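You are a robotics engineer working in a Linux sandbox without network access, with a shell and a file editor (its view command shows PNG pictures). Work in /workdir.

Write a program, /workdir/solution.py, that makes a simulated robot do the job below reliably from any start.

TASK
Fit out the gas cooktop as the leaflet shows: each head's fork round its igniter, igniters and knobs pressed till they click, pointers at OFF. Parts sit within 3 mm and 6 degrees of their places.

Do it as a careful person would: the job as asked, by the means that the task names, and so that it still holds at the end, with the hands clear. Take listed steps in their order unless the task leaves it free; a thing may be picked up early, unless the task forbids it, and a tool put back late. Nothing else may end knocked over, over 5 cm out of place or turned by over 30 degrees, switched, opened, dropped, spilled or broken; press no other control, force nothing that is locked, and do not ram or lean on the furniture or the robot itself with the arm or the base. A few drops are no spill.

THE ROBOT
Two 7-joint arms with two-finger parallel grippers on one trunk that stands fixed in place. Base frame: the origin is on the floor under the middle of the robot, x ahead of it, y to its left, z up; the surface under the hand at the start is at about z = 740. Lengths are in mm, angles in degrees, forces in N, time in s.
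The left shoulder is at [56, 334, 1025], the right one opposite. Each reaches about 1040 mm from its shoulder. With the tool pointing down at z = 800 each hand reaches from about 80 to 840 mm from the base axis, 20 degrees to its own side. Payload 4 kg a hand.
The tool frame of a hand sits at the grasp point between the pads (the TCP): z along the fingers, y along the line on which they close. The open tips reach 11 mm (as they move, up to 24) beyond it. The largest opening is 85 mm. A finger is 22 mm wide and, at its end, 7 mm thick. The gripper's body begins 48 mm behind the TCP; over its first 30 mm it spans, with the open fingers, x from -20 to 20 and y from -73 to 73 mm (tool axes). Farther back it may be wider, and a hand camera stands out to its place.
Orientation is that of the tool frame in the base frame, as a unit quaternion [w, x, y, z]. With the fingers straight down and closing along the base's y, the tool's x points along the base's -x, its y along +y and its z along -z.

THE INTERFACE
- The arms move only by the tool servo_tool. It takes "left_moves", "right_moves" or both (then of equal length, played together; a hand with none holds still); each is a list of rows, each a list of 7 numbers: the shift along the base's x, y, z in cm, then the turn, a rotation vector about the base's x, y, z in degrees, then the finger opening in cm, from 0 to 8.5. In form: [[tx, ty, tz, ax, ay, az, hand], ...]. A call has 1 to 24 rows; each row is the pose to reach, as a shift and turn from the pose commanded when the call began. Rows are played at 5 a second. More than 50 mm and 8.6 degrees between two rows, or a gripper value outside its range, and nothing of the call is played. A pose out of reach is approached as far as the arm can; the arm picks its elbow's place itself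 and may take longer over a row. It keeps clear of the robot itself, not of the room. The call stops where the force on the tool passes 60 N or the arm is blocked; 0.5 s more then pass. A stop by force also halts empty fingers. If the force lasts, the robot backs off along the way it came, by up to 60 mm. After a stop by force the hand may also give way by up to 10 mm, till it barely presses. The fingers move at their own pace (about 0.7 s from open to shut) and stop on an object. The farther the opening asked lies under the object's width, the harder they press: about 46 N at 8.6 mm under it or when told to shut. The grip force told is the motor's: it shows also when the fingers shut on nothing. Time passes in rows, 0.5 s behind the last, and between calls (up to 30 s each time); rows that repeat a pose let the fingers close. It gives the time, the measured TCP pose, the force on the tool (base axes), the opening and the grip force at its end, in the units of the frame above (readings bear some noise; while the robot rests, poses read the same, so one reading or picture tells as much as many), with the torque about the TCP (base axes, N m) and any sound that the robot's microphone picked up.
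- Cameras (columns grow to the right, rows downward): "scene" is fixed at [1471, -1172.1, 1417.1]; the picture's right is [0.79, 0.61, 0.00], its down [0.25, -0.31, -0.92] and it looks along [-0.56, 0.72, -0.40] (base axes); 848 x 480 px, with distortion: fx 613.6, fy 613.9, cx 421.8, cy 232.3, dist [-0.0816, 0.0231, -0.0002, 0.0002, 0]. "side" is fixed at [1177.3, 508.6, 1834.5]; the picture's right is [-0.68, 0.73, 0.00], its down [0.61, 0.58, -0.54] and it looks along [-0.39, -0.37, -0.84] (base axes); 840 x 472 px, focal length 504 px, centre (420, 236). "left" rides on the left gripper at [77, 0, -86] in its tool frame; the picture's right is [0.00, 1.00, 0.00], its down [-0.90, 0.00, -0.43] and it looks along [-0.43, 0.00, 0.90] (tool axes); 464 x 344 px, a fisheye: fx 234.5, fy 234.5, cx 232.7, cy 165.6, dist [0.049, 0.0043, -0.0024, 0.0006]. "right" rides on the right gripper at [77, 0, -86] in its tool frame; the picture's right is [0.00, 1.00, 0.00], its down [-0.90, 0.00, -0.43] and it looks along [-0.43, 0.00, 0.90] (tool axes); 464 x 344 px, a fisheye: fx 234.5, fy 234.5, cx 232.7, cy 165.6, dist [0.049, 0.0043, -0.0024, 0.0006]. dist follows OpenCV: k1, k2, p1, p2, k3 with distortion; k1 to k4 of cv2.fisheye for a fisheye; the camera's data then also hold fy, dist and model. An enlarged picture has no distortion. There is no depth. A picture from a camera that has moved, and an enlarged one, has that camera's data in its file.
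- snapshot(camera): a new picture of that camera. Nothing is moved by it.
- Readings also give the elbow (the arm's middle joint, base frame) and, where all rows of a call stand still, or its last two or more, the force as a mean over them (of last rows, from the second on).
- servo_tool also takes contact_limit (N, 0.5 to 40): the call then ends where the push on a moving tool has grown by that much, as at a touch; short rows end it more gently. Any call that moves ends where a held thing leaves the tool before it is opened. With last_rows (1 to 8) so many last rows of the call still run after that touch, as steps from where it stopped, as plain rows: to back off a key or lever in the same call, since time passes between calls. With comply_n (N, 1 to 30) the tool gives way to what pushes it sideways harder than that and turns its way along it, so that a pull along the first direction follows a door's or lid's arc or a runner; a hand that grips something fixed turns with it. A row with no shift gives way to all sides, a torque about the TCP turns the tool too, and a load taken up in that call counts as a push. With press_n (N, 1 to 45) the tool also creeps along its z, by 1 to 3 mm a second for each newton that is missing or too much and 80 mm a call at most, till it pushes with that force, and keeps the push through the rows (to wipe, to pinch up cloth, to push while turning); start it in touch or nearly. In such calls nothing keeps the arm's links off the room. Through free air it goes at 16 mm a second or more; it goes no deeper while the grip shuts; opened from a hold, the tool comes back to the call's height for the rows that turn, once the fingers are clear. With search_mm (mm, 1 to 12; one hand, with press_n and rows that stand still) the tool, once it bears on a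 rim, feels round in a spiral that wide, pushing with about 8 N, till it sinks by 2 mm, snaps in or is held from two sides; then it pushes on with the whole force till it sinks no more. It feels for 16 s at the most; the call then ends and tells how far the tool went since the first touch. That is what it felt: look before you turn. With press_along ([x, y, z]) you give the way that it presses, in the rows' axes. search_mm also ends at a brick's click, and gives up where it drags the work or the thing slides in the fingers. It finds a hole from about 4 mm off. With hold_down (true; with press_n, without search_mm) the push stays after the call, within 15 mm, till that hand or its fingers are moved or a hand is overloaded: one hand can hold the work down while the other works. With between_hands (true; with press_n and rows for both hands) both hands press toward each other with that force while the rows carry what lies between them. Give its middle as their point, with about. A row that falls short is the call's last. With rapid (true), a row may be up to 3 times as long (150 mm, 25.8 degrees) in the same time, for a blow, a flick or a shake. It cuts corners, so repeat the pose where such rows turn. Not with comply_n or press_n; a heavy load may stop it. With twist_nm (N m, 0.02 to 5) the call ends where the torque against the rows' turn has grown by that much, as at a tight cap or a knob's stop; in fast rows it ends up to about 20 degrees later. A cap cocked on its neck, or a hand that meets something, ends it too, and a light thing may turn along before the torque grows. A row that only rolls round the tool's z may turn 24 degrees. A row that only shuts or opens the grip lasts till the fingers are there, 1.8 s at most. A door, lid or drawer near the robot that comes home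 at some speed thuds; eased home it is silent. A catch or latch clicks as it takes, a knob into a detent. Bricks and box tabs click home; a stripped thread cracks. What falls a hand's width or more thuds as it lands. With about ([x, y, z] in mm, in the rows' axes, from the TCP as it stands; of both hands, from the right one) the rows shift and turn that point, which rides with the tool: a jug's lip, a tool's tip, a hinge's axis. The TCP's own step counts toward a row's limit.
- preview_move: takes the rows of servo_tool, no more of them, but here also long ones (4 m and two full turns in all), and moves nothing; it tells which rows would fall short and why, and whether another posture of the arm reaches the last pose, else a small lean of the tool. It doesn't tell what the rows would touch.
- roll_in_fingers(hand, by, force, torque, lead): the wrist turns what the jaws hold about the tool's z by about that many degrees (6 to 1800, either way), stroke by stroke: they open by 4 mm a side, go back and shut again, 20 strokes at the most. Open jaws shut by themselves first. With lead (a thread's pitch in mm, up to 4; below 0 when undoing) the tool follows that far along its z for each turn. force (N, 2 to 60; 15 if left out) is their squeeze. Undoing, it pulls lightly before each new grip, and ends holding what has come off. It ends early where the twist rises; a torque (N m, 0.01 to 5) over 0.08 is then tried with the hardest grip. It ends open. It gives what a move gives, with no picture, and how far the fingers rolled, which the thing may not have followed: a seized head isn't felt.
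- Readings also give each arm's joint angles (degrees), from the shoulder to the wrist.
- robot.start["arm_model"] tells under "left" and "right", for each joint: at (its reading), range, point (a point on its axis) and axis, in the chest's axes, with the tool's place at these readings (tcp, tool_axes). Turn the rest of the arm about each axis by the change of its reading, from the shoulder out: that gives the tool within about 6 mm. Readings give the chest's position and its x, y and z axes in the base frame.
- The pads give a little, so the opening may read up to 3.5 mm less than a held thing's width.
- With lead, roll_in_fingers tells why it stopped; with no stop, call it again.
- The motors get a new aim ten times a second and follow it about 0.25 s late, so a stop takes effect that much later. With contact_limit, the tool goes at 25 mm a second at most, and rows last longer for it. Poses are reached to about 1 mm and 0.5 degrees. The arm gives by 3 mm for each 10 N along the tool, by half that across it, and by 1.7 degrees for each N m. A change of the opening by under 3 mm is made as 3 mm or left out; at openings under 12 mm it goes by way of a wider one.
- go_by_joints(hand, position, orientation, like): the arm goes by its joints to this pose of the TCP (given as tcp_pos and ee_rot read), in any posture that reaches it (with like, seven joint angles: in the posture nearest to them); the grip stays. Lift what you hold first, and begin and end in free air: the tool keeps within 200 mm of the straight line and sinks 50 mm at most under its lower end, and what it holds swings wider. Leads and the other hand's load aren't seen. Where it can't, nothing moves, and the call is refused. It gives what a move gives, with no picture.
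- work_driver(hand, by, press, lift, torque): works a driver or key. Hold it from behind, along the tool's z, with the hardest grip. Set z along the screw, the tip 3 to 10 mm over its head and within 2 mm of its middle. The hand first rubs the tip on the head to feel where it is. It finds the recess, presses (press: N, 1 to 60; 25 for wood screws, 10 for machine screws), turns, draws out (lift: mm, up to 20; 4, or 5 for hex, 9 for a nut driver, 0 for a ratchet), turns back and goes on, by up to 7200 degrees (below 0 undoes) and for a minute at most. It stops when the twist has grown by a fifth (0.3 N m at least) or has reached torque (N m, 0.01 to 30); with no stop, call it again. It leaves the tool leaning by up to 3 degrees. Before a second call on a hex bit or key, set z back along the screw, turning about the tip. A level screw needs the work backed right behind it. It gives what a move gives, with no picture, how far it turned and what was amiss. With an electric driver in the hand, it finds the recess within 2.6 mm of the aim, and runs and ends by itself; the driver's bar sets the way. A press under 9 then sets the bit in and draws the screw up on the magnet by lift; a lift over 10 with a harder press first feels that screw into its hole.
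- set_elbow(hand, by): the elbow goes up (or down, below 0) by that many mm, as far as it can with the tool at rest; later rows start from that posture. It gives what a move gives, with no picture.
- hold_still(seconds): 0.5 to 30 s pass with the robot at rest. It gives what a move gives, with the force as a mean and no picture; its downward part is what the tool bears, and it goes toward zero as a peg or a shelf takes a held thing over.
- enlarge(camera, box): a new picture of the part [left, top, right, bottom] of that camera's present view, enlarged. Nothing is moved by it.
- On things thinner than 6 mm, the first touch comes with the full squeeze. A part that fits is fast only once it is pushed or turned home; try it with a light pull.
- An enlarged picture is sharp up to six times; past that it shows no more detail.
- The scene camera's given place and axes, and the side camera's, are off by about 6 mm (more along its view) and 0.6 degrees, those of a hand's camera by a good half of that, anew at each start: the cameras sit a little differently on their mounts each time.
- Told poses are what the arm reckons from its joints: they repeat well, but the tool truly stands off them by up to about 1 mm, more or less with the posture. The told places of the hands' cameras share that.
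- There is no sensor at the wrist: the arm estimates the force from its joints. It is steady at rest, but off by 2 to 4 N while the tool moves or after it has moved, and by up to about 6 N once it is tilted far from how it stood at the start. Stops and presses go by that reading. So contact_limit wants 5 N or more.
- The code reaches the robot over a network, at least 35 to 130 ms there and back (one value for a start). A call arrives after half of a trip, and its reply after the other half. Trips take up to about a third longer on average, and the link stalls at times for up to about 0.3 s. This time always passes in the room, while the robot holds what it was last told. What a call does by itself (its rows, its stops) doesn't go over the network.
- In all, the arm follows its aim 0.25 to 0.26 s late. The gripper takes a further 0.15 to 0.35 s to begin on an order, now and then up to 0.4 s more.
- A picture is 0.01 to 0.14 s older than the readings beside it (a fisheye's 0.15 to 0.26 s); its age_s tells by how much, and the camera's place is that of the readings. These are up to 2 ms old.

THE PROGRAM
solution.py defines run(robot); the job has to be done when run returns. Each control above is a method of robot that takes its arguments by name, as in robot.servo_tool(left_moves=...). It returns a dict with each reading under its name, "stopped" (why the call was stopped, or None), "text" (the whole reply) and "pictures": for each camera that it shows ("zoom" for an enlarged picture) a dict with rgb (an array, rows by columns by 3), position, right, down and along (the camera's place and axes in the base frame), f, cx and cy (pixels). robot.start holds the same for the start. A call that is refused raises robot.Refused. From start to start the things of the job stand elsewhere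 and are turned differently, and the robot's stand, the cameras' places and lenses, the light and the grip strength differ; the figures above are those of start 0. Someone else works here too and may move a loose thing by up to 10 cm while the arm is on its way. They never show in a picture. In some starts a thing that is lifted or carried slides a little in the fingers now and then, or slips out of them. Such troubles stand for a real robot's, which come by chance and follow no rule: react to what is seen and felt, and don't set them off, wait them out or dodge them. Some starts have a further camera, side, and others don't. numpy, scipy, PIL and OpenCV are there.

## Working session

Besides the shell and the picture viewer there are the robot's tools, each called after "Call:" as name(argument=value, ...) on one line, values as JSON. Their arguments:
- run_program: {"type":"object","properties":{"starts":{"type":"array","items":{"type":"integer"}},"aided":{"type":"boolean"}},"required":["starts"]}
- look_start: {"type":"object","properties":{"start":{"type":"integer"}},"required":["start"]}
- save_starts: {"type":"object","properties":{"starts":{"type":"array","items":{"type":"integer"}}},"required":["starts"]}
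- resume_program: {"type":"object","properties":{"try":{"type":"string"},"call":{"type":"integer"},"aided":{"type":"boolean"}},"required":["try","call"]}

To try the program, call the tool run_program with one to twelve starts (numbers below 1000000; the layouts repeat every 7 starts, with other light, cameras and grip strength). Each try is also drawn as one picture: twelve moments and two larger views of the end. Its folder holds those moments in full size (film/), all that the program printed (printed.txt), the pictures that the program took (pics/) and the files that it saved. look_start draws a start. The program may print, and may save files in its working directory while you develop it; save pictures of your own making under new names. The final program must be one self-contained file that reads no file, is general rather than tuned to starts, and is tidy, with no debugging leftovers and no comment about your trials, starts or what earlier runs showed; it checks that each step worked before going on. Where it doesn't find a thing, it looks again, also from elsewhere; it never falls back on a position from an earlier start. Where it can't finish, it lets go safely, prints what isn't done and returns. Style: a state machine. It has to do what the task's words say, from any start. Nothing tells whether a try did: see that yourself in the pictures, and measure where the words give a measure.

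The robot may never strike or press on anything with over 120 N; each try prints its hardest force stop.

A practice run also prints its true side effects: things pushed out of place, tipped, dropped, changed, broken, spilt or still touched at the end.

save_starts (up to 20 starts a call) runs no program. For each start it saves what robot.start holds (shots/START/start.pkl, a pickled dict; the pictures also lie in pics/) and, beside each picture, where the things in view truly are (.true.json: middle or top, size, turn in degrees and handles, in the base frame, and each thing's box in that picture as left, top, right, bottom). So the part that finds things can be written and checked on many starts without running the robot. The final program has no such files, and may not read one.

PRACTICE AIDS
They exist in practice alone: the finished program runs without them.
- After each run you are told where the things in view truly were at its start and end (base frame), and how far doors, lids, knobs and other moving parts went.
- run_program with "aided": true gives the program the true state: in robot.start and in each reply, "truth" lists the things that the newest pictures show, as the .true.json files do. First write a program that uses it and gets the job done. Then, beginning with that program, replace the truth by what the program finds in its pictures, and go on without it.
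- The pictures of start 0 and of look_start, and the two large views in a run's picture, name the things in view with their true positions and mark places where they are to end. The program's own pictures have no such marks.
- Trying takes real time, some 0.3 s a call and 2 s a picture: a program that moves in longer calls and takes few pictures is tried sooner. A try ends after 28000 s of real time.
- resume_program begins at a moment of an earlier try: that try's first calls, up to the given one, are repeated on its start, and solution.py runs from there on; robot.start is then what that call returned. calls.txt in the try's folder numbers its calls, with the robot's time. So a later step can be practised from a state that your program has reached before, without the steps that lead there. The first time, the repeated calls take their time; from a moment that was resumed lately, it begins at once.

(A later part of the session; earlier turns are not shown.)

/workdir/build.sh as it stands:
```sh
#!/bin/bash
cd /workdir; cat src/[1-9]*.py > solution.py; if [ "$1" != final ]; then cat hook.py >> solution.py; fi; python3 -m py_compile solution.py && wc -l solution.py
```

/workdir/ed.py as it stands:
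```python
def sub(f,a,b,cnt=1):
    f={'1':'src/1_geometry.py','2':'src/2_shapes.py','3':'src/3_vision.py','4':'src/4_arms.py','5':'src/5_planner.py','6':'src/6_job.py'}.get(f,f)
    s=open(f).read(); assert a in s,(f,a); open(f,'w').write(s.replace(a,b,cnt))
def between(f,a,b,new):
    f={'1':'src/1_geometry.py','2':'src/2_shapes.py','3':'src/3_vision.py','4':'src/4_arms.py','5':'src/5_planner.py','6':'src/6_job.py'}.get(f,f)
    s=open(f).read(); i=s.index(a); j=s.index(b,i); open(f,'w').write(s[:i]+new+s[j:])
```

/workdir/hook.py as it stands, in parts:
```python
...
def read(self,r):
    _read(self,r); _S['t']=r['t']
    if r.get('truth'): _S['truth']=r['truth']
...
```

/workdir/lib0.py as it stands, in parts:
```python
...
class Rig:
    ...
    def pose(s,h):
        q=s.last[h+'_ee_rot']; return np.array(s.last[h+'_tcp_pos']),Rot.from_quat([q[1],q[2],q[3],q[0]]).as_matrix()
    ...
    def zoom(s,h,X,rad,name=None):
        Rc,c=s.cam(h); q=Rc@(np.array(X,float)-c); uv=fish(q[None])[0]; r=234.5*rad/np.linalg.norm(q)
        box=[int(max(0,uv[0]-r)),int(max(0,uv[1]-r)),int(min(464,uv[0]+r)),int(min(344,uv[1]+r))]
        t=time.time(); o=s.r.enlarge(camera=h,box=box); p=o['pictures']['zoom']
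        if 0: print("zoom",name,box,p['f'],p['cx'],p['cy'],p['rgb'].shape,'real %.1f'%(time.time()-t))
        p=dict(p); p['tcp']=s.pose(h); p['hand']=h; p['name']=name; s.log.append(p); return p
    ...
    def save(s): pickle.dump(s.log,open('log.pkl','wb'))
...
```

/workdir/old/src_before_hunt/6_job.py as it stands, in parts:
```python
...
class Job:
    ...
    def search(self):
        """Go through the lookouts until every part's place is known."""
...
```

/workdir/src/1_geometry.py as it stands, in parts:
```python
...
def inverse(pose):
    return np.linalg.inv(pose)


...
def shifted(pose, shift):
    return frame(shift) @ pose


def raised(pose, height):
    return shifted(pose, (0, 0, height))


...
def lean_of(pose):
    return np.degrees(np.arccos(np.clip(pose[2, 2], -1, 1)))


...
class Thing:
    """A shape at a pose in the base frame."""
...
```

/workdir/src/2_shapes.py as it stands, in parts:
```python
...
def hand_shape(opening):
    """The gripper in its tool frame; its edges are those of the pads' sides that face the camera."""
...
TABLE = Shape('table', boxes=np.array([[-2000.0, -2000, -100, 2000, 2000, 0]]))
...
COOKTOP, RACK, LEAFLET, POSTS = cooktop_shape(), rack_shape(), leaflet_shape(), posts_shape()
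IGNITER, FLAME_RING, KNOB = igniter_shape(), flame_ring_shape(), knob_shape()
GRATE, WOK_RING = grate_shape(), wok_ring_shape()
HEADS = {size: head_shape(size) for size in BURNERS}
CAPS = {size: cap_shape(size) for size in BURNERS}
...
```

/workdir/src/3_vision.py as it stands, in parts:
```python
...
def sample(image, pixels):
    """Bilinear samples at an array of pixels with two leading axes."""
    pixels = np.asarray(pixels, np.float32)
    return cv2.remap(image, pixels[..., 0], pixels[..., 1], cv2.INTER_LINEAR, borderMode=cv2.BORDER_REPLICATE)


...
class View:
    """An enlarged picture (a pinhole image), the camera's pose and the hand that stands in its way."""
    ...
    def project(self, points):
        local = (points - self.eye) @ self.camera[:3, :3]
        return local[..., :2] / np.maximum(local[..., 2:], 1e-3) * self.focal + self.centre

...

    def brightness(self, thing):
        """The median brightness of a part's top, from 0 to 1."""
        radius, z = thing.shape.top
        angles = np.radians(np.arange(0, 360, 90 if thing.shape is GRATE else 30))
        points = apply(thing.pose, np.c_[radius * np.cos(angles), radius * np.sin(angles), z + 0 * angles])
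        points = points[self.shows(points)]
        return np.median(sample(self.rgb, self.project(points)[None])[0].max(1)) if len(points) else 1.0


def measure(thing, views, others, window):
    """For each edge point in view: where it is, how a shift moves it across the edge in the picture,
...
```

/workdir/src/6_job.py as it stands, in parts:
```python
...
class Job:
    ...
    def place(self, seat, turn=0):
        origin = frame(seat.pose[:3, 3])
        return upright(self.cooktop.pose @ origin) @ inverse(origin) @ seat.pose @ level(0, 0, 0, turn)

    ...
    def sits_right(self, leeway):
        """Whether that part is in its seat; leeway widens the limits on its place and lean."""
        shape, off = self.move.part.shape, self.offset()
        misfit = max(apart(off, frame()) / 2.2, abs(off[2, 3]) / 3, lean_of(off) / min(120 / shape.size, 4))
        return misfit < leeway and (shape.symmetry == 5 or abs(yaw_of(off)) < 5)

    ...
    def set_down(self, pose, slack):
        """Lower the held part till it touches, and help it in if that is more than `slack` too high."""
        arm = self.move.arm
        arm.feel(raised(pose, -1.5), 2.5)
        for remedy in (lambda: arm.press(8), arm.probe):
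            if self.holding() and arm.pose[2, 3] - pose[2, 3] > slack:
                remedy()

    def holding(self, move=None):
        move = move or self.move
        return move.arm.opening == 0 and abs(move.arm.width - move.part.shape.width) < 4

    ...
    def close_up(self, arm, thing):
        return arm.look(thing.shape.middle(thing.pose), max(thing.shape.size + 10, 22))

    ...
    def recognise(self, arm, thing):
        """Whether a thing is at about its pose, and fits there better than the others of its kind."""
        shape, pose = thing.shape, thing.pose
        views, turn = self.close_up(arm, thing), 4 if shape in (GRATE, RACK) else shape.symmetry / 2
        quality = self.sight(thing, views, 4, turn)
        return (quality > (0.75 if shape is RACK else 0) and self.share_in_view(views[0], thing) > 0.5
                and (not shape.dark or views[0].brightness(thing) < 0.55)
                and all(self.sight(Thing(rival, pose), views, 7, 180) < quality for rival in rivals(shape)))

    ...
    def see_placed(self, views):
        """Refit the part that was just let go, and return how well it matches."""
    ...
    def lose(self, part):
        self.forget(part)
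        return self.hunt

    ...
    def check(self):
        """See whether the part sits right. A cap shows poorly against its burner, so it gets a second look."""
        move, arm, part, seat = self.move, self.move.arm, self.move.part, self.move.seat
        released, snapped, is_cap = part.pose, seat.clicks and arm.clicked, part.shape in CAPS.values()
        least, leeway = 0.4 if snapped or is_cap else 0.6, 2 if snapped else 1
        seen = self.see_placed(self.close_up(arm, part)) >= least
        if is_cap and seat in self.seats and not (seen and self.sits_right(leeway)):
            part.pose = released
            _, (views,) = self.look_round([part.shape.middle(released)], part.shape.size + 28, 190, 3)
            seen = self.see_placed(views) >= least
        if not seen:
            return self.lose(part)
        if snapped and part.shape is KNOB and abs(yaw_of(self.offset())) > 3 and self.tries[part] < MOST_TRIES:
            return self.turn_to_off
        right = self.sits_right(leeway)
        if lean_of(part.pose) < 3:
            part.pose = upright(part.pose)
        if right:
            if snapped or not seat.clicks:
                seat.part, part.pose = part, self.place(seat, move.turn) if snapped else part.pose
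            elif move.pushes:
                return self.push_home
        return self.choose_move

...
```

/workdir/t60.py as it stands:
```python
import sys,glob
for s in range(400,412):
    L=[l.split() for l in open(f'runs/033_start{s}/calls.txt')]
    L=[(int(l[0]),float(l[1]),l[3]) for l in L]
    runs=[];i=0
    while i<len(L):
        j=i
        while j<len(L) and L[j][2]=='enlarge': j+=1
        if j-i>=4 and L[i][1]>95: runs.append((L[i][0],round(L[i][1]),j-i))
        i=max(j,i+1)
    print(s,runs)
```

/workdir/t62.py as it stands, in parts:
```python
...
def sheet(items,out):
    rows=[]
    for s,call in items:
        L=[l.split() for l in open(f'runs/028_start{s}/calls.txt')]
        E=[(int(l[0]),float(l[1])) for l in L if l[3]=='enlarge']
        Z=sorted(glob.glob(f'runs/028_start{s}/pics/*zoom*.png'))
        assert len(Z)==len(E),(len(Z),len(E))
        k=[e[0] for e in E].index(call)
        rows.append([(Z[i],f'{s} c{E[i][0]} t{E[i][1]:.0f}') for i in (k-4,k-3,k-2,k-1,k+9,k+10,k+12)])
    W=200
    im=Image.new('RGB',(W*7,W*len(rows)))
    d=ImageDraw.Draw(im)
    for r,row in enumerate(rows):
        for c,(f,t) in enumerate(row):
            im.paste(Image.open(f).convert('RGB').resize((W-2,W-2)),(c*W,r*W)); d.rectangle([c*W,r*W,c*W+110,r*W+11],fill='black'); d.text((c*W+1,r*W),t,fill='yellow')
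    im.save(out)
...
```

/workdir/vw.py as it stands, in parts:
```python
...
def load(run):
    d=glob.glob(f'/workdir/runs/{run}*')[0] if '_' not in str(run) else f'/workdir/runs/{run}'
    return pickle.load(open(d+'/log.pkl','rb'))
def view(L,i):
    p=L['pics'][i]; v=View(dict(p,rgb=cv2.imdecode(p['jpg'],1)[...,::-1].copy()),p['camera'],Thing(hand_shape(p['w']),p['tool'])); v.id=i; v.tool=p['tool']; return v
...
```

Call:
run_program(starts=[400,401,402,403,404,405,406,407,408,409,410,411], aided=false)

```text
start 400: the program ran to its end; ended at 758 s after 498 calls; force stops 0; side effects: none; picture: runs/033_start400/film.png
truly, at the start (base frame, mm): gas cooktop middle [655.0, 12.0, 772.0], turned 90.0 degrees; large burner head middle [805.0, -306.0, 746.0], turned 78.0 degrees; large burner cap middle [412.0, -279.0, 746.0], turned 80.0 degrees; pan grate middle [769.0, -488.0, 766.0], turned 79.0 degrees; medium burner head middle [682.0, -275.0, 746.0], turned 87.0 degrees; medium burner cap middle [608.0, 322.0, 746.0], turned 74.0 degrees; pan grate middle [478.0, -460.0, 766.0], turned 98.0 degrees; small burner head middle [581.0, -260.0, 746.0], turned 95.0 degrees; small burner cap middle [514.0, 290.0, 746.0], turned 106.0 degrees; pan grate middle [450.0, 458.0, 766.0], turned 90.0 degrees; flame ring middle [693.0, 380.0, 747.0], turned 97.0 degrees; wok ring middle [664.0, 495.0, 752.0], turned 85.0 degrees; igniter middle [785.0, 275.0, 763.0], turned 90.0 degrees; burner knob middle [909.0, 331.0, 752.0], turned 88.0 degrees; igniter middle [740.0, 275.0, 763.0], turned 90.0 degrees; burner knob middle [786.0, 337.0, 752.0], turned 92.0 degrees
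truly, at the end (base frame, mm): gas cooktop middle [655.0, 12.0, 772.0], turned 90.0 degrees; large burner head middle [572.0, -93.0, 801.0], turned 92.0 degrees; large burner cap middle [581.0, -91.0, 816.0], turned 55.0 degrees; pan grate middle [579.0, -92.0, 812.0], turned 90.0 degrees; medium burner head middle [536.0, 118.0, 800.0], turned 90.0 degrees; medium burner cap middle [545.0, 118.0, 807.0], turned 54.0 degrees; pan grate middle [544.0, 118.0, 812.0], turned 90.0 degrees; small burner head middle [736.0, 117.0, 800.0], turned 91.0 degrees; small burner cap middle [745.0, 117.0, 807.0], turned 136.0 degrees; pan grate middle [746.0, 117.0, 812.0], turned 90.0 degrees; flame ring middle [581.0, -92.0, 808.0], turned 67.0 degrees; wok ring middle [580.0, -92.0, 844.0], turned 0.0 degrees; igniter middle [507.0, 117.0, 804.0], turned 72.0 degrees; burner knob middle [815.0, -95.0, 803.0], turned 88.0 degrees; igniter middle [537.0, -93.0, 804.0], turned 56.0 degrees; burner knob middle [815.0, -157.0, 803.0], turned 92.0 degrees
The cooktop is fitted out.

start 401: the program ran to its end; ended at 894 s after 521 calls; force stops 0; side effects: none; picture: runs/033_start401/film.png
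truly, at the start (base frame, mm): gas cooktop middle [666.0, -10.0, 772.0], turned 90.0 degrees; large burner head middle [783.0, -316.0, 746.0], turned 81.0 degrees; large burner cap middle [419.0, -288.0, 746.0], turned 97.0 degrees; pan grate middle [779.0, -477.0, 766.0], turned 79.0 degrees; medium burner head middle [679.0, -315.0, 746.0], turned 83.0 degrees; medium burner cap middle [631.0, 280.0, 746.0], turned 82.0 degrees; pan grate middle [478.0, -443.0, 766.0], turned 96.0 degrees; small burner head middle [564.0, -283.0, 746.0], turned 104.0 degrees; small burner cap middle [454.0, 258.0, 746.0], turned 91.0 degrees; pan grate middle [484.0, 453.0, 766.0], turned 93.0 degrees; flame ring middle [707.0, 362.0, 747.0], turned 88.0 degrees; wok ring middle [696.0, 489.0, 752.0], turned 96.0 degrees; igniter middle [785.0, 275.0, 763.0], turned 90.0 degrees; burner knob middle [914.0, 274.0, 752.0], turned 81.0 degrees; igniter middle [740.0, 275.0, 763.0], turned 90.0 degrees; burner knob middle [857.0, 432.0, 752.0], turned 88.0 degrees
truly, at the end (base frame, mm): gas cooktop middle [666.0, -10.0, 772.0], turned 90.0 degrees; large burner head middle [583.0, -115.0, 800.0], turned 90.0 degrees; large burner cap middle [592.0, -115.0, 815.0], turned 162.0 degrees; pan grate middle [592.0, -115.0, 812.0], turned 90.0 degrees; medium burner head middle [547.0, 95.0, 800.0], turned 90.0 degrees; medium burner cap middle [555.0, 95.0, 807.0], turned 81.0 degrees; pan grate middle [555.0, 94.0, 812.0], turned 90.0 degrees; small burner head middle [747.0, 96.0, 800.0], turned 90.0 degrees; small burner cap middle [756.0, 96.0, 807.0], turned 147.0 degrees; pan grate middle [756.0, 95.0, 812.0], turned 90.0 degrees; flame ring middle [592.0, -115.0, 807.0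], turned 50.0 degrees; wok ring middle [591.0, -115.0, 844.0], turned 0.0 degrees; igniter middle [517.0, 94.0, 804.0], turned 66.0 degrees; burner knob middle [826.0, -117.0, 803.0], turned 90.0 degrees; igniter middle [722.0, 95.0, 804.0], turned 77.0 degrees; burner knob middle [826.0, -55.0, 803.0], turned 90.0 degrees
The cooktop is fitted out.

start 402: the program ran to its end; ended at 921 s after 552 calls; force stops 0; side effects: none; picture: runs/033_start402/film.png
truly, at the start (base frame, mm): gas cooktop middle [678.0, -9.0, 772.0], turned 85.0 degrees; large burner head middle [776.0, -307.0, 746.0], turned 95.0 degrees; large burner cap middle [468.0, -312.0, 746.0], turned 65.0 degrees; pan grate middle [748.0, -468.0, 766.0], turned 80.0 degrees; medium burner head middle [680.0, -287.0, 746.0], turned 91.0 degrees; medium burner cap middle [608.0, 303.0, 746.0], turned 84.0 degrees; pan grate middle [468.0, -485.0, 766.0], turned 95.0 degrees; small burner head middle [592.0, -313.0, 746.0], turned 106.0 degrees; small burner cap middle [501.0, 280.0, 746.0], turned 79.0 degrees; pan grate middle [493.0, 461.0, 766.0], turned 75.0 degrees; flame ring middle [666.0, 394.0, 747.0], turned 79.0 degrees; wok ring middle [693.0, 551.0, 752.0], turned 88.0 degrees; igniter middle [785.0, 275.0, 763.0], turned 90.0 degrees; burner knob middle [808.0, 335.0, 752.0], turned 63.0 degrees; igniter middle [740.0, 275.0, 763.0], turned 90.0 degrees; burner knob middle [884.0, 367.0, 752.0], turned 77.0 degrees
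truly, at the end (base frame, mm): gas cooktop middle [678.0, -9.0, 772.0], turned 85.0 degrees; large burner head middle [587.0, -106.0, 800.0], turned 85.0 degrees; large burner cap middle [595.0, -107.0, 815.0], turned 60.0 degrees; pan grate middle [576.0, 105.0, 812.0], turned 85.0 degrees; medium burner head middle [568.0, 106.0, 800.0], turned 85.0 degrees; medium burner cap middle [577.0, 104.0, 807.0], turned 70.0 degrees; pan grate middle [594.0, -108.0, 812.0], turned 85.0 degrees; small burner head middle [767.0, 89.0, 800.0], turned 85.0 degrees; small burner cap middle [777.0, 88.0, 807.0], turned 119.0 degrees; pan grate middle [776.0, 88.0, 812.0], turned 85.0 degrees; flame ring middle [595.0, -107.0, 807.0], turned 35.0 degrees; wok ring middle [594.0, -107.0, 844.0], turned -5.0 degrees; igniter middle [743.0, 91.0, 804.0], turned 77.0 degrees; burner knob middle [824.0, -191.0, 803.0], turned 84.0 degrees; igniter middle [539.0, 108.0, 804.0], turned 72.0 degrees; burner knob middle [834.0, -67.0, 803.0], turned 86.0 degrees
The cooktop is fitted out.

start 403: the program ran to its end; ended at 779 s after 482 calls; force stops 0; side effects: none; picture: runs/033_start403/film.png
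truly, at the start (base frame, mm): gas cooktop middle [689.0, -4.0, 772.0], turned 94.0 degrees; large burner head middle [790.0, -299.0, 746.0], turned 67.0 degrees; large burner cap middle [455.0, -300.0, 746.0], turned 90.0 degrees; pan grate middle [769.0, -465.0, 766.0], turned 84.0 degrees; medium burner head middle [678.0, -313.0, 746.0], turned 109.0 degrees; medium burner cap middle [624.0, 306.0, 746.0], turned 81.0 degrees; pan grate middle [493.0, -469.0, 766.0], turned 83.0 degrees; small burner head middle [586.0, -303.0, 746.0], turned 94.0 degrees; small burner cap middle [445.0, 297.0, 746.0], turned 78.0 degrees; pan grate middle [489.0, 478.0, 766.0], turned 96.0 degrees; flame ring middle [699.0, 395.0, 747.0], turned 86.0 degrees; wok ring middle [683.0, 542.0, 752.0], turned 104.0 degrees; igniter middle [785.0, 275.0, 763.0], turned 90.0 degrees; burner knob middle [856.0, 340.0, 752.0], turned 74.0 degrees; igniter middle [740.0, 275.0, 763.0], turned 90.0 degrees; burner knob middle [773.0, 422.0, 752.0], turned 90.0 degrees
truly, at the end (base frame, mm): gas cooktop middle [689.0, -4.0, 772.0], turned 94.0 degrees; large burner head middle [613.0, -115.0, 800.0], turned 94.0 degrees; large burner cap middle [622.0, -115.0, 815.0], turned 99.0 degrees; pan grate middle [622.0, -115.0, 812.0], turned 94.0 degrees; medium burner head middle [563.0, 92.0, 800.0], turned 94.0 degrees; medium burner cap middle [571.0, 92.0, 807.0], turned 55.0 degrees; pan grate middle [571.0, 92.0, 812.0], turned 94.0 degrees; small burner head middle [763.0, 106.0, 800.0], turned 94.0 degrees; small burner cap middle [771.0, 107.0, 807.0], turned 132.0 degrees; pan grate middle [772.0, 107.0, 812.0], turned 94.0 degrees; flame ring middle [622.0, -115.0, 807.0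], turned 39.0 degrees; wok ring middle [622.0, -115.0, 844.0], turned 4.0 degrees; igniter middle [738.0, 104.0, 804.0], turned 76.0 degrees; burner knob middle [856.0, -100.0, 803.0], turned 94.0 degrees; igniter middle [579.0, -118.0, 804.0], turned 57.0 degrees; burner knob middle [852.0, -39.0, 803.0], turned 93.0 degrees
The cooktop is fitted out.

start 404: the program ran to its end; ended at 769 s after 484 calls; force stops 0; side effects: none; picture: runs/033_start404/film.png
truly, at the start (base frame, mm): gas cooktop middle [689.0, -13.0, 772.0], turned 89.0 degrees; large burner head middle [825.0, -297.0, 746.0], turned 103.0 degrees; large burner cap middle [510.0, -312.0, 746.0], turned 92.0 degrees; pan grate middle [737.0, -451.0, 766.0], turned 86.0 degrees; medium burner head middle [692.0, -293.0, 746.0], turned 59.0 degrees; medium burner cap middle [611.0, 289.0, 746.0], turned 81.0 degrees; pan grate middle [509.0, -492.0, 766.0], turned 90.0 degrees; small burner head middle [595.0, -304.0, 746.0], turned 93.0 degrees; small burner cap middle [500.0, 277.0, 746.0], turned 105.0 degrees; pan grate middle [506.0, 469.0, 766.0], turned 123.0 degrees; flame ring middle [691.0, 398.0, 747.0], turned 102.0 degrees; wok ring middle [705.0, 530.0, 752.0], turned 90.0 degrees; igniter middle [785.0, 275.0, 763.0], turned 90.0 degrees; burner knob middle [869.0, 291.0, 752.0], turned 89.0 degrees; igniter middle [740.0, 275.0, 763.0], turned 90.0 degrees; burner knob middle [774.0, 344.0, 752.0], turned 84.0 degrees
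truly, at the end (base frame, mm): gas cooktop middle [689.0, -13.0, 772.0], turned 89.0 degrees; large burner head middle [604.0, -117.0, 800.0], turned 89.0 degrees; large burner cap middle [613.0, -118.0, 815.0], turned 96.0 degrees; pan grate middle [581.0, 94.0, 812.0], turned 89.0 degrees; medium burner head middle [572.0, 93.0, 800.0], turned 89.0 degrees; medium burner cap middle [581.0, 93.0, 807.0], turned 59.0 degrees; pan grate middle [612.0, -118.0, 812.0], turned 89.0 degrees; small burner head middle [772.0, 90.0, 800.0], turned 89.0 degrees; small burner cap middle [780.0, 90.0, 807.0], turned 144.0 degrees; pan grate middle [781.0, 90.0, 812.0], turned 89.0 degrees; flame ring middle [612.0, -118.0, 807.0], turned 52.0 degrees; wok ring middle [613.0, -117.0, 844.0], turned -1.0 degrees; igniter middle [747.0, 91.0, 804.0], turned 76.0 degrees; burner knob middle [848.0, -62.0, 803.0], turned 90.0 degrees; igniter middle [569.0, -117.0, 804.0], turned 55.0 degrees; burner knob middle [846.0, -186.0, 803.0], turned 89.0 degrees
The cooktop is fitted out.

start 405: the program ran to its end; ended at 783 s after 500 calls; force stops 0; side effects: none; picture: runs/033_start405/film.png
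truly, at the start (base frame, mm): gas cooktop middle [692.0, -5.0, 772.0], turned 94.0 degrees; large burner head middle [781.0, -295.0, 746.0], turned 84.0 degrees; large burner cap middle [481.0, -295.0, 746.0], turned 101.0 degrees; pan grate middle [764.0, -466.0, 766.0], turned 69.0 degrees; medium burner head middle [683.0, -290.0, 746.0], turned 81.0 degrees; medium burner cap middle [639.0, 282.0, 746.0], turned 98.0 degrees; pan grate middle [466.0, -464.0, 766.0], turned 71.0 degrees; small burner head middle [583.0, -281.0, 746.0], turned 95.0 degrees; small burner cap middle [563.0, 305.0, 746.0], turned 73.0 degrees; pan grate middle [513.0, 445.0, 766.0], turned 93.0 degrees; flame ring middle [682.0, 372.0, 747.0], turned 62.0 degrees; wok ring middle [698.0, 537.0, 752.0], turned 90.0 degrees; igniter middle [785.0, 275.0, 763.0], turned 90.0 degrees; burner knob middle [896.0, 294.0, 752.0], turned 77.0 degrees; igniter middle [740.0, 275.0, 763.0], turned 90.0 degrees; burner knob middle [768.0, 405.0, 752.0], turned 119.0 degrees
truly, at the end (base frame, mm): gas cooktop middle [692.0, -5.0, 772.0], turned 94.0 degrees; large burner head middle [616.0, -115.0, 800.0], turned 95.0 degrees; large burner cap middle [625.0, -114.0, 815.0], turned 75.0 degrees; pan grate middle [625.0, -115.0, 812.0], turned 94.0 degrees; medium burner head middle [566.0, 92.0, 801.0], turned 93.0 degrees; medium burner cap middle [575.0, 93.0, 808.0], turned 97.0 degrees; pan grate middle [574.0, 92.0, 812.0], turned 94.0 degrees; small burner head middle [766.0, 106.0, 800.0], turned 94.0 degrees; small burner cap middle [775.0, 107.0, 807.0], turned 91.0 degrees; pan grate middle [775.0, 106.0, 812.0], turned 94.0 degrees; flame ring middle [625.0, -115.0, 807.0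], turned 25.0 degrees; wok ring middle [626.0, -115.0, 844.0], turned 4.0 degrees; igniter middle [741.0, 104.0, 804.0], turned 82.0 degrees; burner knob middle [855.0, -39.0, 803.0], turned 94.0 degrees; igniter middle [582.0, -118.0, 804.0], turned 56.0 degrees; burner knob middle [863.0, -163.0, 803.0], turned 94.0 degrees
The cooktop is fitted out.

start 406: the program ran to its end; ended at 1031 s after 577 calls; force stops 0; side effects: none; picture: runs/033_start406/film.png
truly, at the start (base frame, mm): gas cooktop middle [657.0, -15.0, 772.0], turned 88.0 degrees; large burner head middle [782.0, -295.0, 746.0], turned 94.0 degrees; large burner cap middle [490.0, -304.0, 746.0], turned 82.0 degrees; pan grate middle [820.0, -466.0, 766.0], turned 65.0 degrees; medium burner head middle [683.0, -296.0, 746.0], turned 101.0 degrees; medium burner cap middle [635.0, 284.0, 746.0], turned 75.0 degrees; pan grate middle [552.0, -503.0, 766.0], turned 100.0 degrees; small burner head middle [577.0, -328.0, 746.0], turned 95.0 degrees; small burner cap middle [484.0, 268.0, 746.0], turned 57.0 degrees; pan grate middle [510.0, 477.0, 766.0], turned 102.0 degrees; flame ring middle [725.0, 337.0, 747.0], turned 86.0 degrees; wok ring middle [696.0, 563.0, 752.0], turned 89.0 degrees; igniter middle [785.0, 275.0, 763.0], turned 90.0 degrees; burner knob middle [868.0, 309.0, 752.0], turned 93.0 degrees; igniter middle [740.0, 275.0, 763.0], turned 90.0 degrees; burner knob middle [903.0, 394.0, 752.0], turned 86.0 degrees
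truly, at the end (base frame, mm): gas cooktop middle [656.0, -14.0, 772.0], turned 88.0 degrees; large burner head middle [570.0, -117.0, 800.0], turned 89.0 degrees; large burner cap middle [578.0, -117.0, 815.0], turned 76.0 degrees; pan grate middle [749.0, 89.0, 812.0], turned 88.0 degrees; medium burner head middle [541.0, 93.0, 800.0], turned 88.0 degrees; medium burner cap middle [549.0, 93.0, 807.0], turned 57.0 degrees; pan grate middle [578.0, -118.0, 812.0], turned 89.0 degrees; small burner head middle [741.0, 89.0, 800.0], turned 89.0 degrees; small burner cap middle [749.0, 88.0, 807.0], turned 90.0 degrees; pan grate middle [549.0, 94.0, 812.0], turned 89.0 degrees; flame ring middle [578.0, -118.0, 807.0], turned 104.0 degrees; wok ring middle [578.0, -117.0, 844.0], turned -1.0 degrees; igniter middle [535.0, -116.0, 804.0], turned 55.0 degrees; burner knob middle [815.0, -65.0, 803.0], turned 89.0 degrees; igniter middle [511.0, 95.0, 804.0], turned 70.0 degrees; burner knob middle [813.0, -127.0, 803.0], turned 88.0 degrees
The cooktop is fitted out.

start 407: the program ran to its end; ended at 721 s after 465 calls; force stops 0; side effects: none; picture: runs/033_start407/film.png
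truly, at the start (base frame, mm): gas cooktop middle [655.0, 12.0, 772.0], turned 90.0 degrees; large burner head middle [805.0, -306.0, 746.0], turned 78.0 degrees; large burner cap middle [412.0, -279.0, 746.0], turned 80.0 degrees; pan grate middle [769.0, -488.0, 766.0], turned 79.0 degrees; medium burner head middle [682.0, -275.0, 746.0], turned 87.0 degrees; medium burner cap middle [608.0, 322.0, 746.0], turned 74.0 degrees; pan grate middle [478.0, -460.0, 766.0], turned 98.0 degrees; small burner head middle [581.0, -260.0, 746.0], turned 95.0 degrees; small burner cap middle [514.0, 290.0, 746.0], turned 106.0 degrees; pan grate middle [450.0, 458.0, 766.0], turned 90.0 degrees; flame ring middle [693.0, 380.0, 747.0], turned 97.0 degrees; wok ring middle [664.0, 495.0, 752.0], turned 85.0 degrees; igniter middle [785.0, 275.0, 763.0], turned 90.0 degrees; burner knob middle [909.0, 331.0, 752.0], turned 88.0 degrees; igniter middle [740.0, 275.0, 763.0], turned 90.0 degrees; burner knob middle [786.0, 337.0, 752.0], turned 92.0 degrees
truly, at the end (base frame, mm): gas cooktop middle [655.0, 12.0, 772.0], turned 90.0 degrees; large burner head middle [572.0, -93.0, 800.0], turned 90.0 degrees; large burner cap middle [581.0, -93.0, 815.0], turned 135.0 degrees; pan grate middle [581.0, -93.0, 812.0], turned 90.0 degrees; medium burner head middle [537.0, 117.0, 800.0], turned 90.0 degrees; medium burner cap middle [545.0, 117.0, 807.0], turned 48.0 degrees; pan grate middle [546.0, 118.0, 812.0], turned 90.0 degrees; small burner head middle [737.0, 118.0, 800.0], turned 90.0 degrees; small burner cap middle [745.0, 118.0, 807.0], turned 116.0 degrees; pan grate middle [745.0, 117.0, 812.0], turned 90.0 degrees; flame ring middle [581.0, -93.0, 807.0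], turned 57.0 degrees; wok ring middle [581.0, -92.0, 844.0], turned 0.0 degrees; igniter middle [712.0, 117.0, 804.0], turned 78.0 degrees; burner knob middle [815.0, -95.0, 803.0], turned 90.0 degrees; igniter middle [507.0, 117.0, 804.0], turned 72.0 degrees; burner knob middle [815.0, -157.0, 803.0], turned 90.0 degrees
The cooktop is fitted out.

start 408: the program ran to its end; ended at 733 s after 468 calls; force stops 0; side effects: none; picture: runs/033_start408/film.png
truly, at the start (base frame, mm): gas cooktop middle [666.0, -10.0, 772.0], turned 90.0 degrees; large burner head middle [783.0, -316.0, 746.0], turned 81.0 degrees; large burner cap middle [419.0, -288.0, 746.0], turned 97.0 degrees; pan grate middle [779.0, -477.0, 766.0], turned 79.0 degrees; medium burner head middle [679.0, -315.0, 746.0], turned 83.0 degrees; medium burner cap middle [631.0, 280.0, 746.0], turned 82.0 degrees; pan grate middle [478.0, -443.0, 766.0], turned 96.0 degrees; small burner head middle [564.0, -283.0, 746.0], turned 104.0 degrees; small burner cap middle [454.0, 258.0, 746.0], turned 91.0 degrees; pan grate middle [484.0, 453.0, 766.0], turned 93.0 degrees; flame ring middle [707.0, 362.0, 747.0], turned 88.0 degrees; wok ring middle [696.0, 489.0, 752.0], turned 96.0 degrees; igniter middle [785.0, 275.0, 763.0], turned 90.0 degrees; burner knob middle [914.0, 274.0, 752.0], turned 81.0 degrees; igniter middle [740.0, 275.0, 763.0], turned 90.0 degrees; burner knob middle [857.0, 432.0, 752.0], turned 88.0 degrees
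truly, at the end (base frame, mm): gas cooktop middle [666.0, -10.0, 772.0], turned 90.0 degrees; large burner head middle [583.0, -115.0, 800.0], turned 90.0 degrees; large burner cap middle [593.0, -116.0, 815.0], turned 157.0 degrees; pan grate middle [592.0, -115.0, 812.0], turned 90.0 degrees; medium burner head middle [547.0, 95.0, 800.0], turned 90.0 degrees; medium burner cap middle [557.0, 95.0, 807.0], turned 81.0 degrees; pan grate middle [555.0, 95.0, 812.0], turned 90.0 degrees; small burner head middle [747.0, 96.0, 800.0], turned 90.0 degrees; small burner cap middle [756.0, 96.0, 807.0], turned 147.0 degrees; pan grate middle [757.0, 95.0, 812.0], turned 90.0 degrees; flame ring middle [592.0, -116.0, 807.0], turned 58.0 degrees; wok ring middle [592.0, -116.0, 844.0], turned 0.0 degrees; igniter middle [548.0, -116.0, 804.0], turned 56.0 degrees; burner knob middle [826.0, -117.0, 803.0], turned 88.0 degrees; igniter middle [722.0, 95.0, 804.0], turned 78.0 degrees; burner knob middle [827.0, -179.0, 803.0], turned 91.0 degrees
The cooktop is fitted out.

start 409: the program ran to its end; ended at 762 s after 500 calls; force stops 0; side effects: none; picture: runs/033_start409/film.png
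truly, at the start (base frame, mm): gas cooktop middle [678.0, -9.0, 772.0], turned 85.0 degrees; large burner head middle [776.0, -307.0, 746.0], turned 95.0 degrees; large burner cap middle [468.0, -312.0, 746.0], turned 65.0 degrees; pan grate middle [748.0, -468.0, 766.0], turned 80.0 degrees; medium burner head middle [680.0, -287.0, 746.0], turned 91.0 degrees; medium burner cap middle [608.0, 303.0, 746.0], turned 84.0 degrees; pan grate middle [468.0, -485.0, 766.0], turned 95.0 degrees; small burner head middle [592.0, -313.0, 746.0], turned 106.0 degrees; small burner cap middle [501.0, 280.0, 746.0], turned 79.0 degrees; pan grate middle [493.0, 461.0, 766.0], turned 75.0 degrees; flame ring middle [666.0, 394.0, 747.0], turned 79.0 degrees; wok ring middle [693.0, 551.0, 752.0], turned 88.0 degrees; igniter middle [785.0, 275.0, 763.0], turned 90.0 degrees; burner knob middle [808.0, 335.0, 752.0], turned 63.0 degrees; igniter middle [740.0, 275.0, 763.0], turned 90.0 degrees; burner knob middle [884.0, 367.0, 752.0], turned 77.0 degrees
truly, at the end (base frame, mm): gas cooktop middle [678.0, -9.0, 772.0], turned 85.0 degrees; large burner head middle [587.0, -107.0, 800.0], turned 86.0 degrees; large burner cap middle [596.0, -107.0, 815.0], turned 51.0 degrees; pan grate middle [577.0, 105.0, 812.0], turned 85.0 degrees; medium burner head middle [568.0, 106.0, 801.0], turned 85.0 degrees; medium burner cap middle [577.0, 105.0, 808.0], turned 65.0 degrees; pan grate middle [594.0, -107.0, 812.0], turned 85.0 degrees; small burner head middle [767.0, 90.0, 800.0], turned 86.0 degrees; small burner cap middle [776.0, 89.0, 807.0], turned 114.0 degrees; pan grate middle [777.0, 88.0, 812.0], turned 85.0 degrees; flame ring middle [595.0, -108.0, 807.0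], turned 30.0 degrees; wok ring middle [595.0, -108.0, 844.0], turned -5.0 degrees; igniter middle [743.0, 91.0, 804.0], turned 76.0 degrees; burner knob middle [824.0, -191.0, 803.0], turned 85.0 degrees; igniter middle [539.0, 108.0, 804.0], turned 73.0 degrees; burner knob middle [834.0, -67.0, 803.0], turned 87.0 degrees
The cooktop is fitted out.

start 410: the program ran to its end; ended at 806 s after 510 calls; force stops 0; side effects: none; picture: runs/033_start410/film.png
truly, at the start (base frame, mm): gas cooktop middle [689.0, -4.0, 772.0], turned 94.0 degrees; large burner head middle [790.0, -299.0, 746.0], turned 67.0 degrees; large burner cap middle [455.0, -300.0, 746.0], turned 90.0 degrees; pan grate middle [769.0, -465.0, 766.0], turned 84.0 degrees; medium burner head middle [678.0, -313.0, 746.0], turned 109.0 degrees; medium burner cap middle [624.0, 306.0, 746.0], turned 81.0 degrees; pan grate middle [493.0, -469.0, 766.0], turned 83.0 degrees; small burner head middle [586.0, -303.0, 746.0], turned 94.0 degrees; small burner cap middle [445.0, 297.0, 746.0], turned 78.0 degrees; pan grate middle [489.0, 478.0, 766.0], turned 96.0 degrees; flame ring middle [699.0, 395.0, 747.0], turned 86.0 degrees; wok ring middle [683.0, 542.0, 752.0], turned 104.0 degrees; igniter middle [785.0, 275.0, 763.0], turned 90.0 degrees; burner knob middle [856.0, 340.0, 752.0], turned 74.0 degrees; igniter middle [740.0, 275.0, 763.0], turned 90.0 degrees; burner knob middle [773.0, 422.0, 752.0], turned 90.0 degrees
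truly, at the end (base frame, mm): gas cooktop middle [689.0, -4.0, 772.0], turned 94.0 degrees; large burner head middle [613.0, -116.0, 800.0], turned 94.0 degrees; large burner cap middle [622.0, -115.0, 815.0], turned 104.0 degrees; pan grate middle [622.0, -115.0, 812.0], turned 94.0 degrees; medium burner head middle [563.0, 91.0, 800.0], turned 93.0 degrees; medium burner cap middle [571.0, 92.0, 807.0], turned 55.0 degrees; pan grate middle [571.0, 92.0, 812.0], turned 94.0 degrees; small burner head middle [762.0, 106.0, 800.0], turned 94.0 degrees; small burner cap middle [770.0, 107.0, 807.0], turned 133.0 degrees; pan grate middle [770.0, 106.0, 812.0], turned 94.0 degrees; flame ring middle [622.0, -115.0, 807.0], turned 40.0 degrees; wok ring middle [622.0, -116.0, 844.0], turned 4.0 degrees; igniter middle [738.0, 104.0, 804.0], turned 81.0 degrees; burner knob middle [856.0, -100.0, 803.0], turned 94.0 degrees; igniter middle [579.0, -118.0, 804.0], turned 56.0 degrees; burner knob middle [852.0, -39.0, 803.0], turned 94.0 degrees
The cooktop is fitted out.

start 411: the program ran to its end; ended at 3011 s after 1168 calls; force stops 0; side effects: none; picture: runs/033_start411/film.png
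truly, at the start (base frame, mm): gas cooktop middle [689.0, -13.0, 772.0], turned 89.0 degrees; large burner head middle [825.0, -297.0, 746.0], turned 103.0 degrees; large burner cap middle [510.0, -312.0, 746.0], turned 92.0 degrees; pan grate middle [737.0, -451.0, 766.0], turned 86.0 degrees; medium burner head middle [692.0, -293.0, 746.0], turned 59.0 degrees; medium burner cap middle [611.0, 289.0, 746.0], turned 81.0 degrees; pan grate middle [509.0, -492.0, 766.0], turned 90.0 degrees; small burner head middle [595.0, -304.0, 746.0], turned 93.0 degrees; small burner cap middle [500.0, 277.0, 746.0], turned 105.0 degrees; pan grate middle [506.0, 469.0, 766.0], turned 123.0 degrees; flame ring middle [691.0, 398.0, 747.0], turned 102.0 degrees; wok ring middle [705.0, 530.0, 752.0], turned 90.0 degrees; igniter middle [785.0, 275.0, 763.0], turned 90.0 degrees; burner knob middle [869.0, 291.0, 752.0], turned 89.0 degrees; igniter middle [740.0, 275.0, 763.0], turned 90.0 degrees; burner knob middle [774.0, 344.0, 752.0], turned 84.0 degrees
truly, at the end (base frame, mm): gas cooktop middle [689.0, -13.0, 772.0], turned 89.0 degrees; large burner head middle [604.0, -117.0, 800.0], turned 89.0 degrees; large burner cap middle [613.0, -117.0, 815.0], turned 92.0 degrees; pan grate middle [737.0, -451.0, 766.0], turned 86.0 degrees; medium burner head middle [572.0, 93.0, 800.0], turned 90.0 degrees; medium burner cap middle [580.0, 93.0, 807.0], turned 55.0 degrees; pan grate middle [509.0, -492.0, 766.0], turned 90.0 degrees; small burner head middle [772.0, 90.0, 800.0], turned 89.0 degrees; small burner cap middle [781.0, 90.0, 807.0], turned 145.0 degrees; pan grate middle [506.0, 469.0, 766.0], turned 123.0 degrees; flame ring middle [613.0, -117.0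, 807.0], turned 62.0 degrees; wok ring middle [719.0, 457.0, 752.0], turned 90.0 degrees; igniter middle [747.0, 91.0, 804.0], turned 76.0 degrees; burner knob middle [869.0, 291.0, 752.0], turned 89.0 degrees; igniter middle [542.0, 94.0, 804.0], turned 71.0 degrees; burner knob middle [774.0, 344.0, 752.0], turned 84.0 degrees
Not done: medium cap, large knob, medium knob, small knob, large grate, medium grate, small grate, wok ring
```

```bash
cd /workdir && cmp solution.py old/final_033.py && sed -i 's/range(300,312)/range(400,412)/; s/028_start/033_start/' t60.py && python3 t60.py | cut -c1-420 && cat > t65.py <<'E'
import glob,sys
from PIL import Image,ImageDraw
d='runs/033_start411'
T={int(l.split()[0]):float(l.split()[1]) for l in open(d+'/calls.txt')}
Z=[(int(f.split('/')[-1].split('_')[0]),f) for f in glob.glob(d+'/pics/*zoom.png')]
Z=sorted(z for z in Z if int(sys.argv[1])<=z[0]<=int(sys.argv[2]))
keep=[z for z in Z if not ((z[0]-1) in dict(Z) or (z[0]+1) in dict(Z))][:32]
W=170; im=Image.new('RGB',(W*8,W*((len(keep)+7)//8))); D=ImageDraw.Draw(im)
for k,(c,f) in enumerate(keep):
    x,y=k%8*W,k//8*W; im.paste(Image.open(f).convert('RGB').resize((W-2,W-2)),(x,y)); D.rectangle([x,y,x+75,y+11],fill='black'); D.text((x+1,y),f'c{c} t{T[c]:.0f}',fill='yellow')
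im.save('v/f4.png')
E
python3 t65.py 200 480
```

```text
400 []
401 [(308, 477, 4), (313, 481, 5)]
402 [(148, 238, 4), (153, 242, 5)]
403 []
404 []
405 []
406 [(368, 573, 4), (373, 576, 5)]
407 []
408 []
409 []
410 [(252, 385, 4), (257, 388, 5)]
411 [(236, 382, 4), (241, 385, 5), (286, 521, 4), (291, 525, 5), (320, 618, 4), (325, 621, 5), (350, 714, 4), (355, 718, 5), (379, 792, 4), (384, 795, 5), (418, 890, 4), (423, 893, 5), (459, 1022, 4), (464, 1026, 5), (493, 1121, 4), (498, 1124, 5), (527, 1212, 4), (532, 1215, 5), (557, 1293, 4), (562, 1296, 5), (587, 1371, 4), (592, 1374, 5), (621, 1452, 4), (626, 1455, 5), (651, 1533, 4), (656, 1536, 5), (687, 1635,
```

View /workdir/v/f4.png

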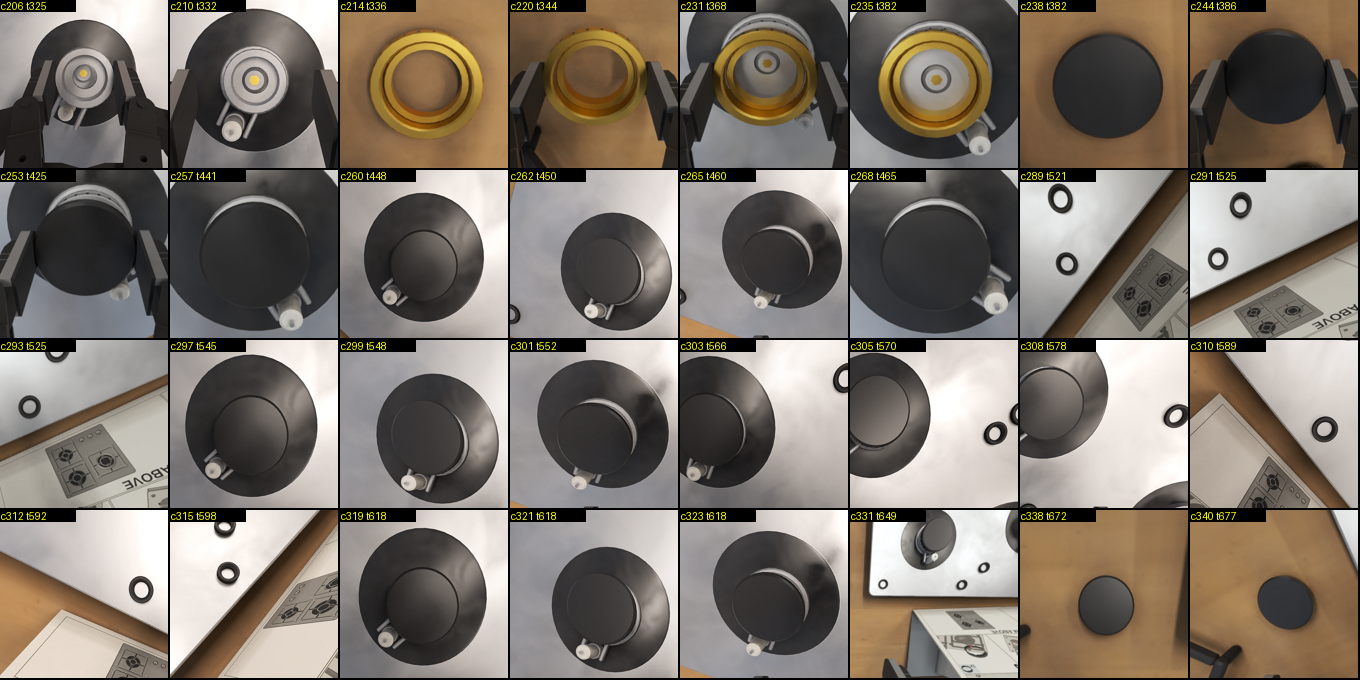

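```bash
cd /workdir && cat > t66.py <<'E'
import glob,re,numpy as np
R=[]
for d in sorted(glob.glob('runs/02[2367]_*')+glob.glob('runs/030_*')):
    try: L=open(d+'/log.txt').read().split('\n')
    except: continue
    cap=False;st='';calls=[]
    for l in L:
        if l[:1].isupper(): st=l.split()[0]
        if l.startswith('APPROACH'): cap=bool(re.search(r'(large|medium|small) cap / ',l.split('/')[0]+'/ ')); calls=[]
        m=re.match(r'\s+#\d+ [\d.]+ . n\d+ (\{.*?\})? *\[(.*?)\] h.*?err \[(.*?)\].* w ([\d.]+)',l)
        if m and cap and st=='SEAT_PART': calls.append(([float(x) for x in m[2].split()],[float(x) for x in m[3].split()],float(m[4])))
        if cap and l.startswith('RELEASE') and calls:
            goal=np.array(calls[0][0])-calls[0][1]+[0,0,1.5]; R.append((*(calls[-1][0]-goal),len(calls),d[5:]))
A=np.array([r[:4] for r in R]); print(len(A),'caps; z over goal: pct',np.percentile(A[:,2],[0,5,50,95,99,100]).round(1),'lateral',np.percentile(np.hypot(A[:,0],A[:,1]),[50,95,100]).round(1))
print([(round(r[2],1),r[3],r[4]) for r in R if r[3]>1 or r[2]>1.5])
E
python3 t66.py; grep -n "def seat_part" -A18 src/6*.py | head -40; grep -n "self.pushes" src/6*.py
```

```text
128 caps; z over goal: pct [-1.2 -0.8 -0.3  0.4  0.9  1.1] lateral [1.1 2.6 3.4]
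[]
600:    def seat_part(self):
601-        arm, seat = self.move.arm, self.move.seat
602-        arm.clicked = False
603-        self.set_down(self.goal(), 3.5 if seat.clicks else 2.5 if seat.entry else np.inf)
604-        if seat.clicks and self.holding() and not arm.clicked:
605-            arm.press(0.55 * arm.squeeze)
606-        return self.release
607-
608-    def release(self):
609-        arm, part = self.move.arm, self.move.part
610-        part.pose = arm.pose @ self.move.held
611-        arm.grip(part.shape.width + PLAY)
612-        arm.follow([raised(arm.pose, 30), raised(arm.pose, LOOK)], 25)
613-        return self.check
614-
615-    def check(self):
616-        """See whether the part sits right. A cap shows poorly against its burner, so it gets a second look."""
617-        move, arm, part, seat = self.move, self.move.arm, self.move.part, self.move.seat
618-        released, snapped, is_cap = part.pose, seat.clicks and arm.clicked, part.shape in CAPS.values()
49:        self.origin, self.held, self.pushes = part.pose, inverse(grasp), [25, 35, 45]
```

```bash
cd /workdir && cat > e72.py <<'E'
from ed import *
between('6','''    def check(self):
''','''        if snapped and part.shape is KNOB''','''    def check(self):
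        """See whether the part sits right.

        A cap's edges hardly show against its burner: it is right if it sank into its recess and now covers it."""
        move, arm, part, seat = self.move, self.move.arm, self.move.part, self.move.seat
        views, snapped, is_cap = self.close_up(arm, part), seat.clicks and arm.clicked, part.shape in CAPS.values()
        if is_cap and seat in self.seats and move.sunk and any(view.is_dark(part) for view in views):
            seat.part, part.pose = part, self.place(seat)
            return self.choose_move
        if self.see_placed(views) < (0.4 if snapped or is_cap else 0.6):
            return self.lose(part)
''')
sub('6','right = self.sits_right(leeway)','right = self.sits_right(2 if snapped else 1)')
sub('6','''        self.set_down(self.goal(), 3.5 if seat.clicks else 2.5 if seat.entry else np.inf)
''','''        self.move.sunk = self.set_down(self.goal(), 3.5 if seat.clicks else 2.5 if seat.entry else np.inf)
''')
sub('6','''        """Lower the held part till it touches, and help it in if that is more than `slack` too high."""
''','''        """Lower the held part till it touches, and help it in if that is more than `slack` too high; True if in."""
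''')
sub('6','''                remedy()
''','''                remedy()
        return self.holding() and arm.pose[2, 3] - pose[2, 3] <= slack
''')
sub('6','self.origin, self.held, self.pushes = part.pose, inverse(grasp), [25, 35, 45]','self.origin, self.held, self.sunk, self.pushes = part.pose, inverse(grasp), False, [25, 35, 45]')
sub('6','views[0].brightness(thing) < 0.55','views[0].is_dark(thing)')
sub('3','''    def brightness(self, thing):
        """The median brightness of a part's top, from 0 to 1."""
''','''    def is_dark(self, thing):
        """Whether the picture is mostly dark where a part's top should be."""
''')
sub('3','return np.median(sample(self.rgb, self.project(points)[None])[0].max(1)) if len(points) else 1.0','return len(points) > 0 and np.median(sample(self.rgb, self.project(points)[None])[0].max(1)) < 0.55')
E
python3 e72.py && ./build.sh && sed -n 1,14p vw.py && cat > t67.py <<'E'
import glob,pickle,sys,types,numpy as np,cv2
S=types.ModuleType('S'); exec(''.join(open(f).read() for f in sorted(glob.glob('src/[1-9]*.py'))),S.__dict__); globals().update({k:v for k,v in S.__dict__.items() if k[0]!='_'})
SH={s.name:s for s in [COOKTOP,RACK,LEAFLET,IGNITER,FLAME_RING,KNOB,GRATE,WOK_RING,TABLE,*HEADS.values(),*CAPS.values()]}
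rows=[];dark=[];bare=[]
for d in sorted(glob.glob('runs/02[67]_*')+glob.glob('runs/030_*')):
    P=pickle.load(open(d+'/log.pkl','rb')); best={}
    def V(i):
        p=P['pics'][i]; return View(dict(rgb=cv2.imdecode(p['jpg'],1)[...,::-1],f=p['f'],cx=p['cx'],cy=p['cy']),p['camera'],Thing(hand_shape(p['w']),p['tool']))
    for f in P['fits']:
        if f['state']=='check' and len(f['views'])==1 and f['after'][2,3]>790 and lean_of(f['after'])<3 and (f['name'].endswith(('cap','head')) or f['name']=='flame ring'):
            k=f['views'][0]
            if k not in best or f['q']>best[k]['q']: best[k]=f
    for k,f in best.items():
        v=V(k); t=Thing(SH[f['name']],f['after']); O=[Thing(SH[n],p) for n,p in f['others']]
        if not f['name'].endswith('cap'):
            size='large' if f['name']=='flame ring' else f['name'].split()[0]
            bare.append(v.is_dark(Thing(CAPS[size],raised(f['after'],7)))); continue
        dark.append(v.is_dark(t))
        def share(pose):
            o,s,p=measure(Thing(t.shape,pose),[v],O,0.8)[:,6:].T; near=np.abs(o)<np.hypot(.3,.8*p); return [np.mean(near&(s>h)) for h in (.8,.5,.3,.15)]
        rows.append(share(t.pose)+share(shifted(t.pose,(6,5,0))))
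print('seated caps dark',np.sum(dark),'/',len(dark),'| bare heads dark',np.sum(bare),'/',len(bare))
print('share at thresholds .8 .5 .3 .15: right | wrong'); print(np.percentile(rows,[0,10,50,100],axis=0).round(2))
E
python3 t67.py
```

```text
2080 solution.py
exec(open('/workdir/dev.py').read().replace('[1-3]','[1-6]'))
SH={s.name:s for s in [TABLE,COOKTOP,RACK,LEAFLET,IGNITER,FLAME_RING,KNOB,GRATE,WOK_RING,*HEADS.values(),*CAPS.values()]}
def load(run):
    d=glob.glob(f'/workdir/runs/{run}*')[0] if '_' not in str(run) else f'/workdir/runs/{run}'
    return pickle.load(open(d+'/log.pkl','rb'))
def view(L,i):
    p=L['pics'][i]; v=View(dict(p,rgb=cv2.imdecode(p['jpg'],1)[...,::-1].copy()),p['camera'],Thing(hand_shape(p['w']),p['tool'])); v.id=i; v.tool=p['tool']; return v
def showfit(L,k,n=480):
    f=L['fits'][k]; t=Thing(SH[f['name']],f['after']); o=[Thing(SH[a],b) for a,b in f['others']]; out=[]
    for i in f['views']:
        v=view(L,i); im=overlay(v,[t],o,k=n/max(v.rgb.shape),window=.6); cv2.putText(im,'fit%d v%d %s q%.2f'%(k,i,f['name'],f['q']),(4,14),0,.5,(255,255,0)); out.append(im)
    return out
if __name__=='__main__':
    L=load(sys.argv[1]); ims=[]
seated caps dark 78 / 78 | bare heads dark 6 / 104
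share at thresholds .8 .5 .3 .15: right | wrong
[[0.41 0.49 0.59 0.64 0.06 0.09 0.24 0.49]
 [0.65 0.78 0.85 0.87 0.08 0.12 0.3  0.53]
 [0.74 0.85 0.89 0.9  0.1  0.21 0.48 0.66]
 [0.87 0.93 0.98 0.99 0.24 0.51 0.74 0.78]]
```

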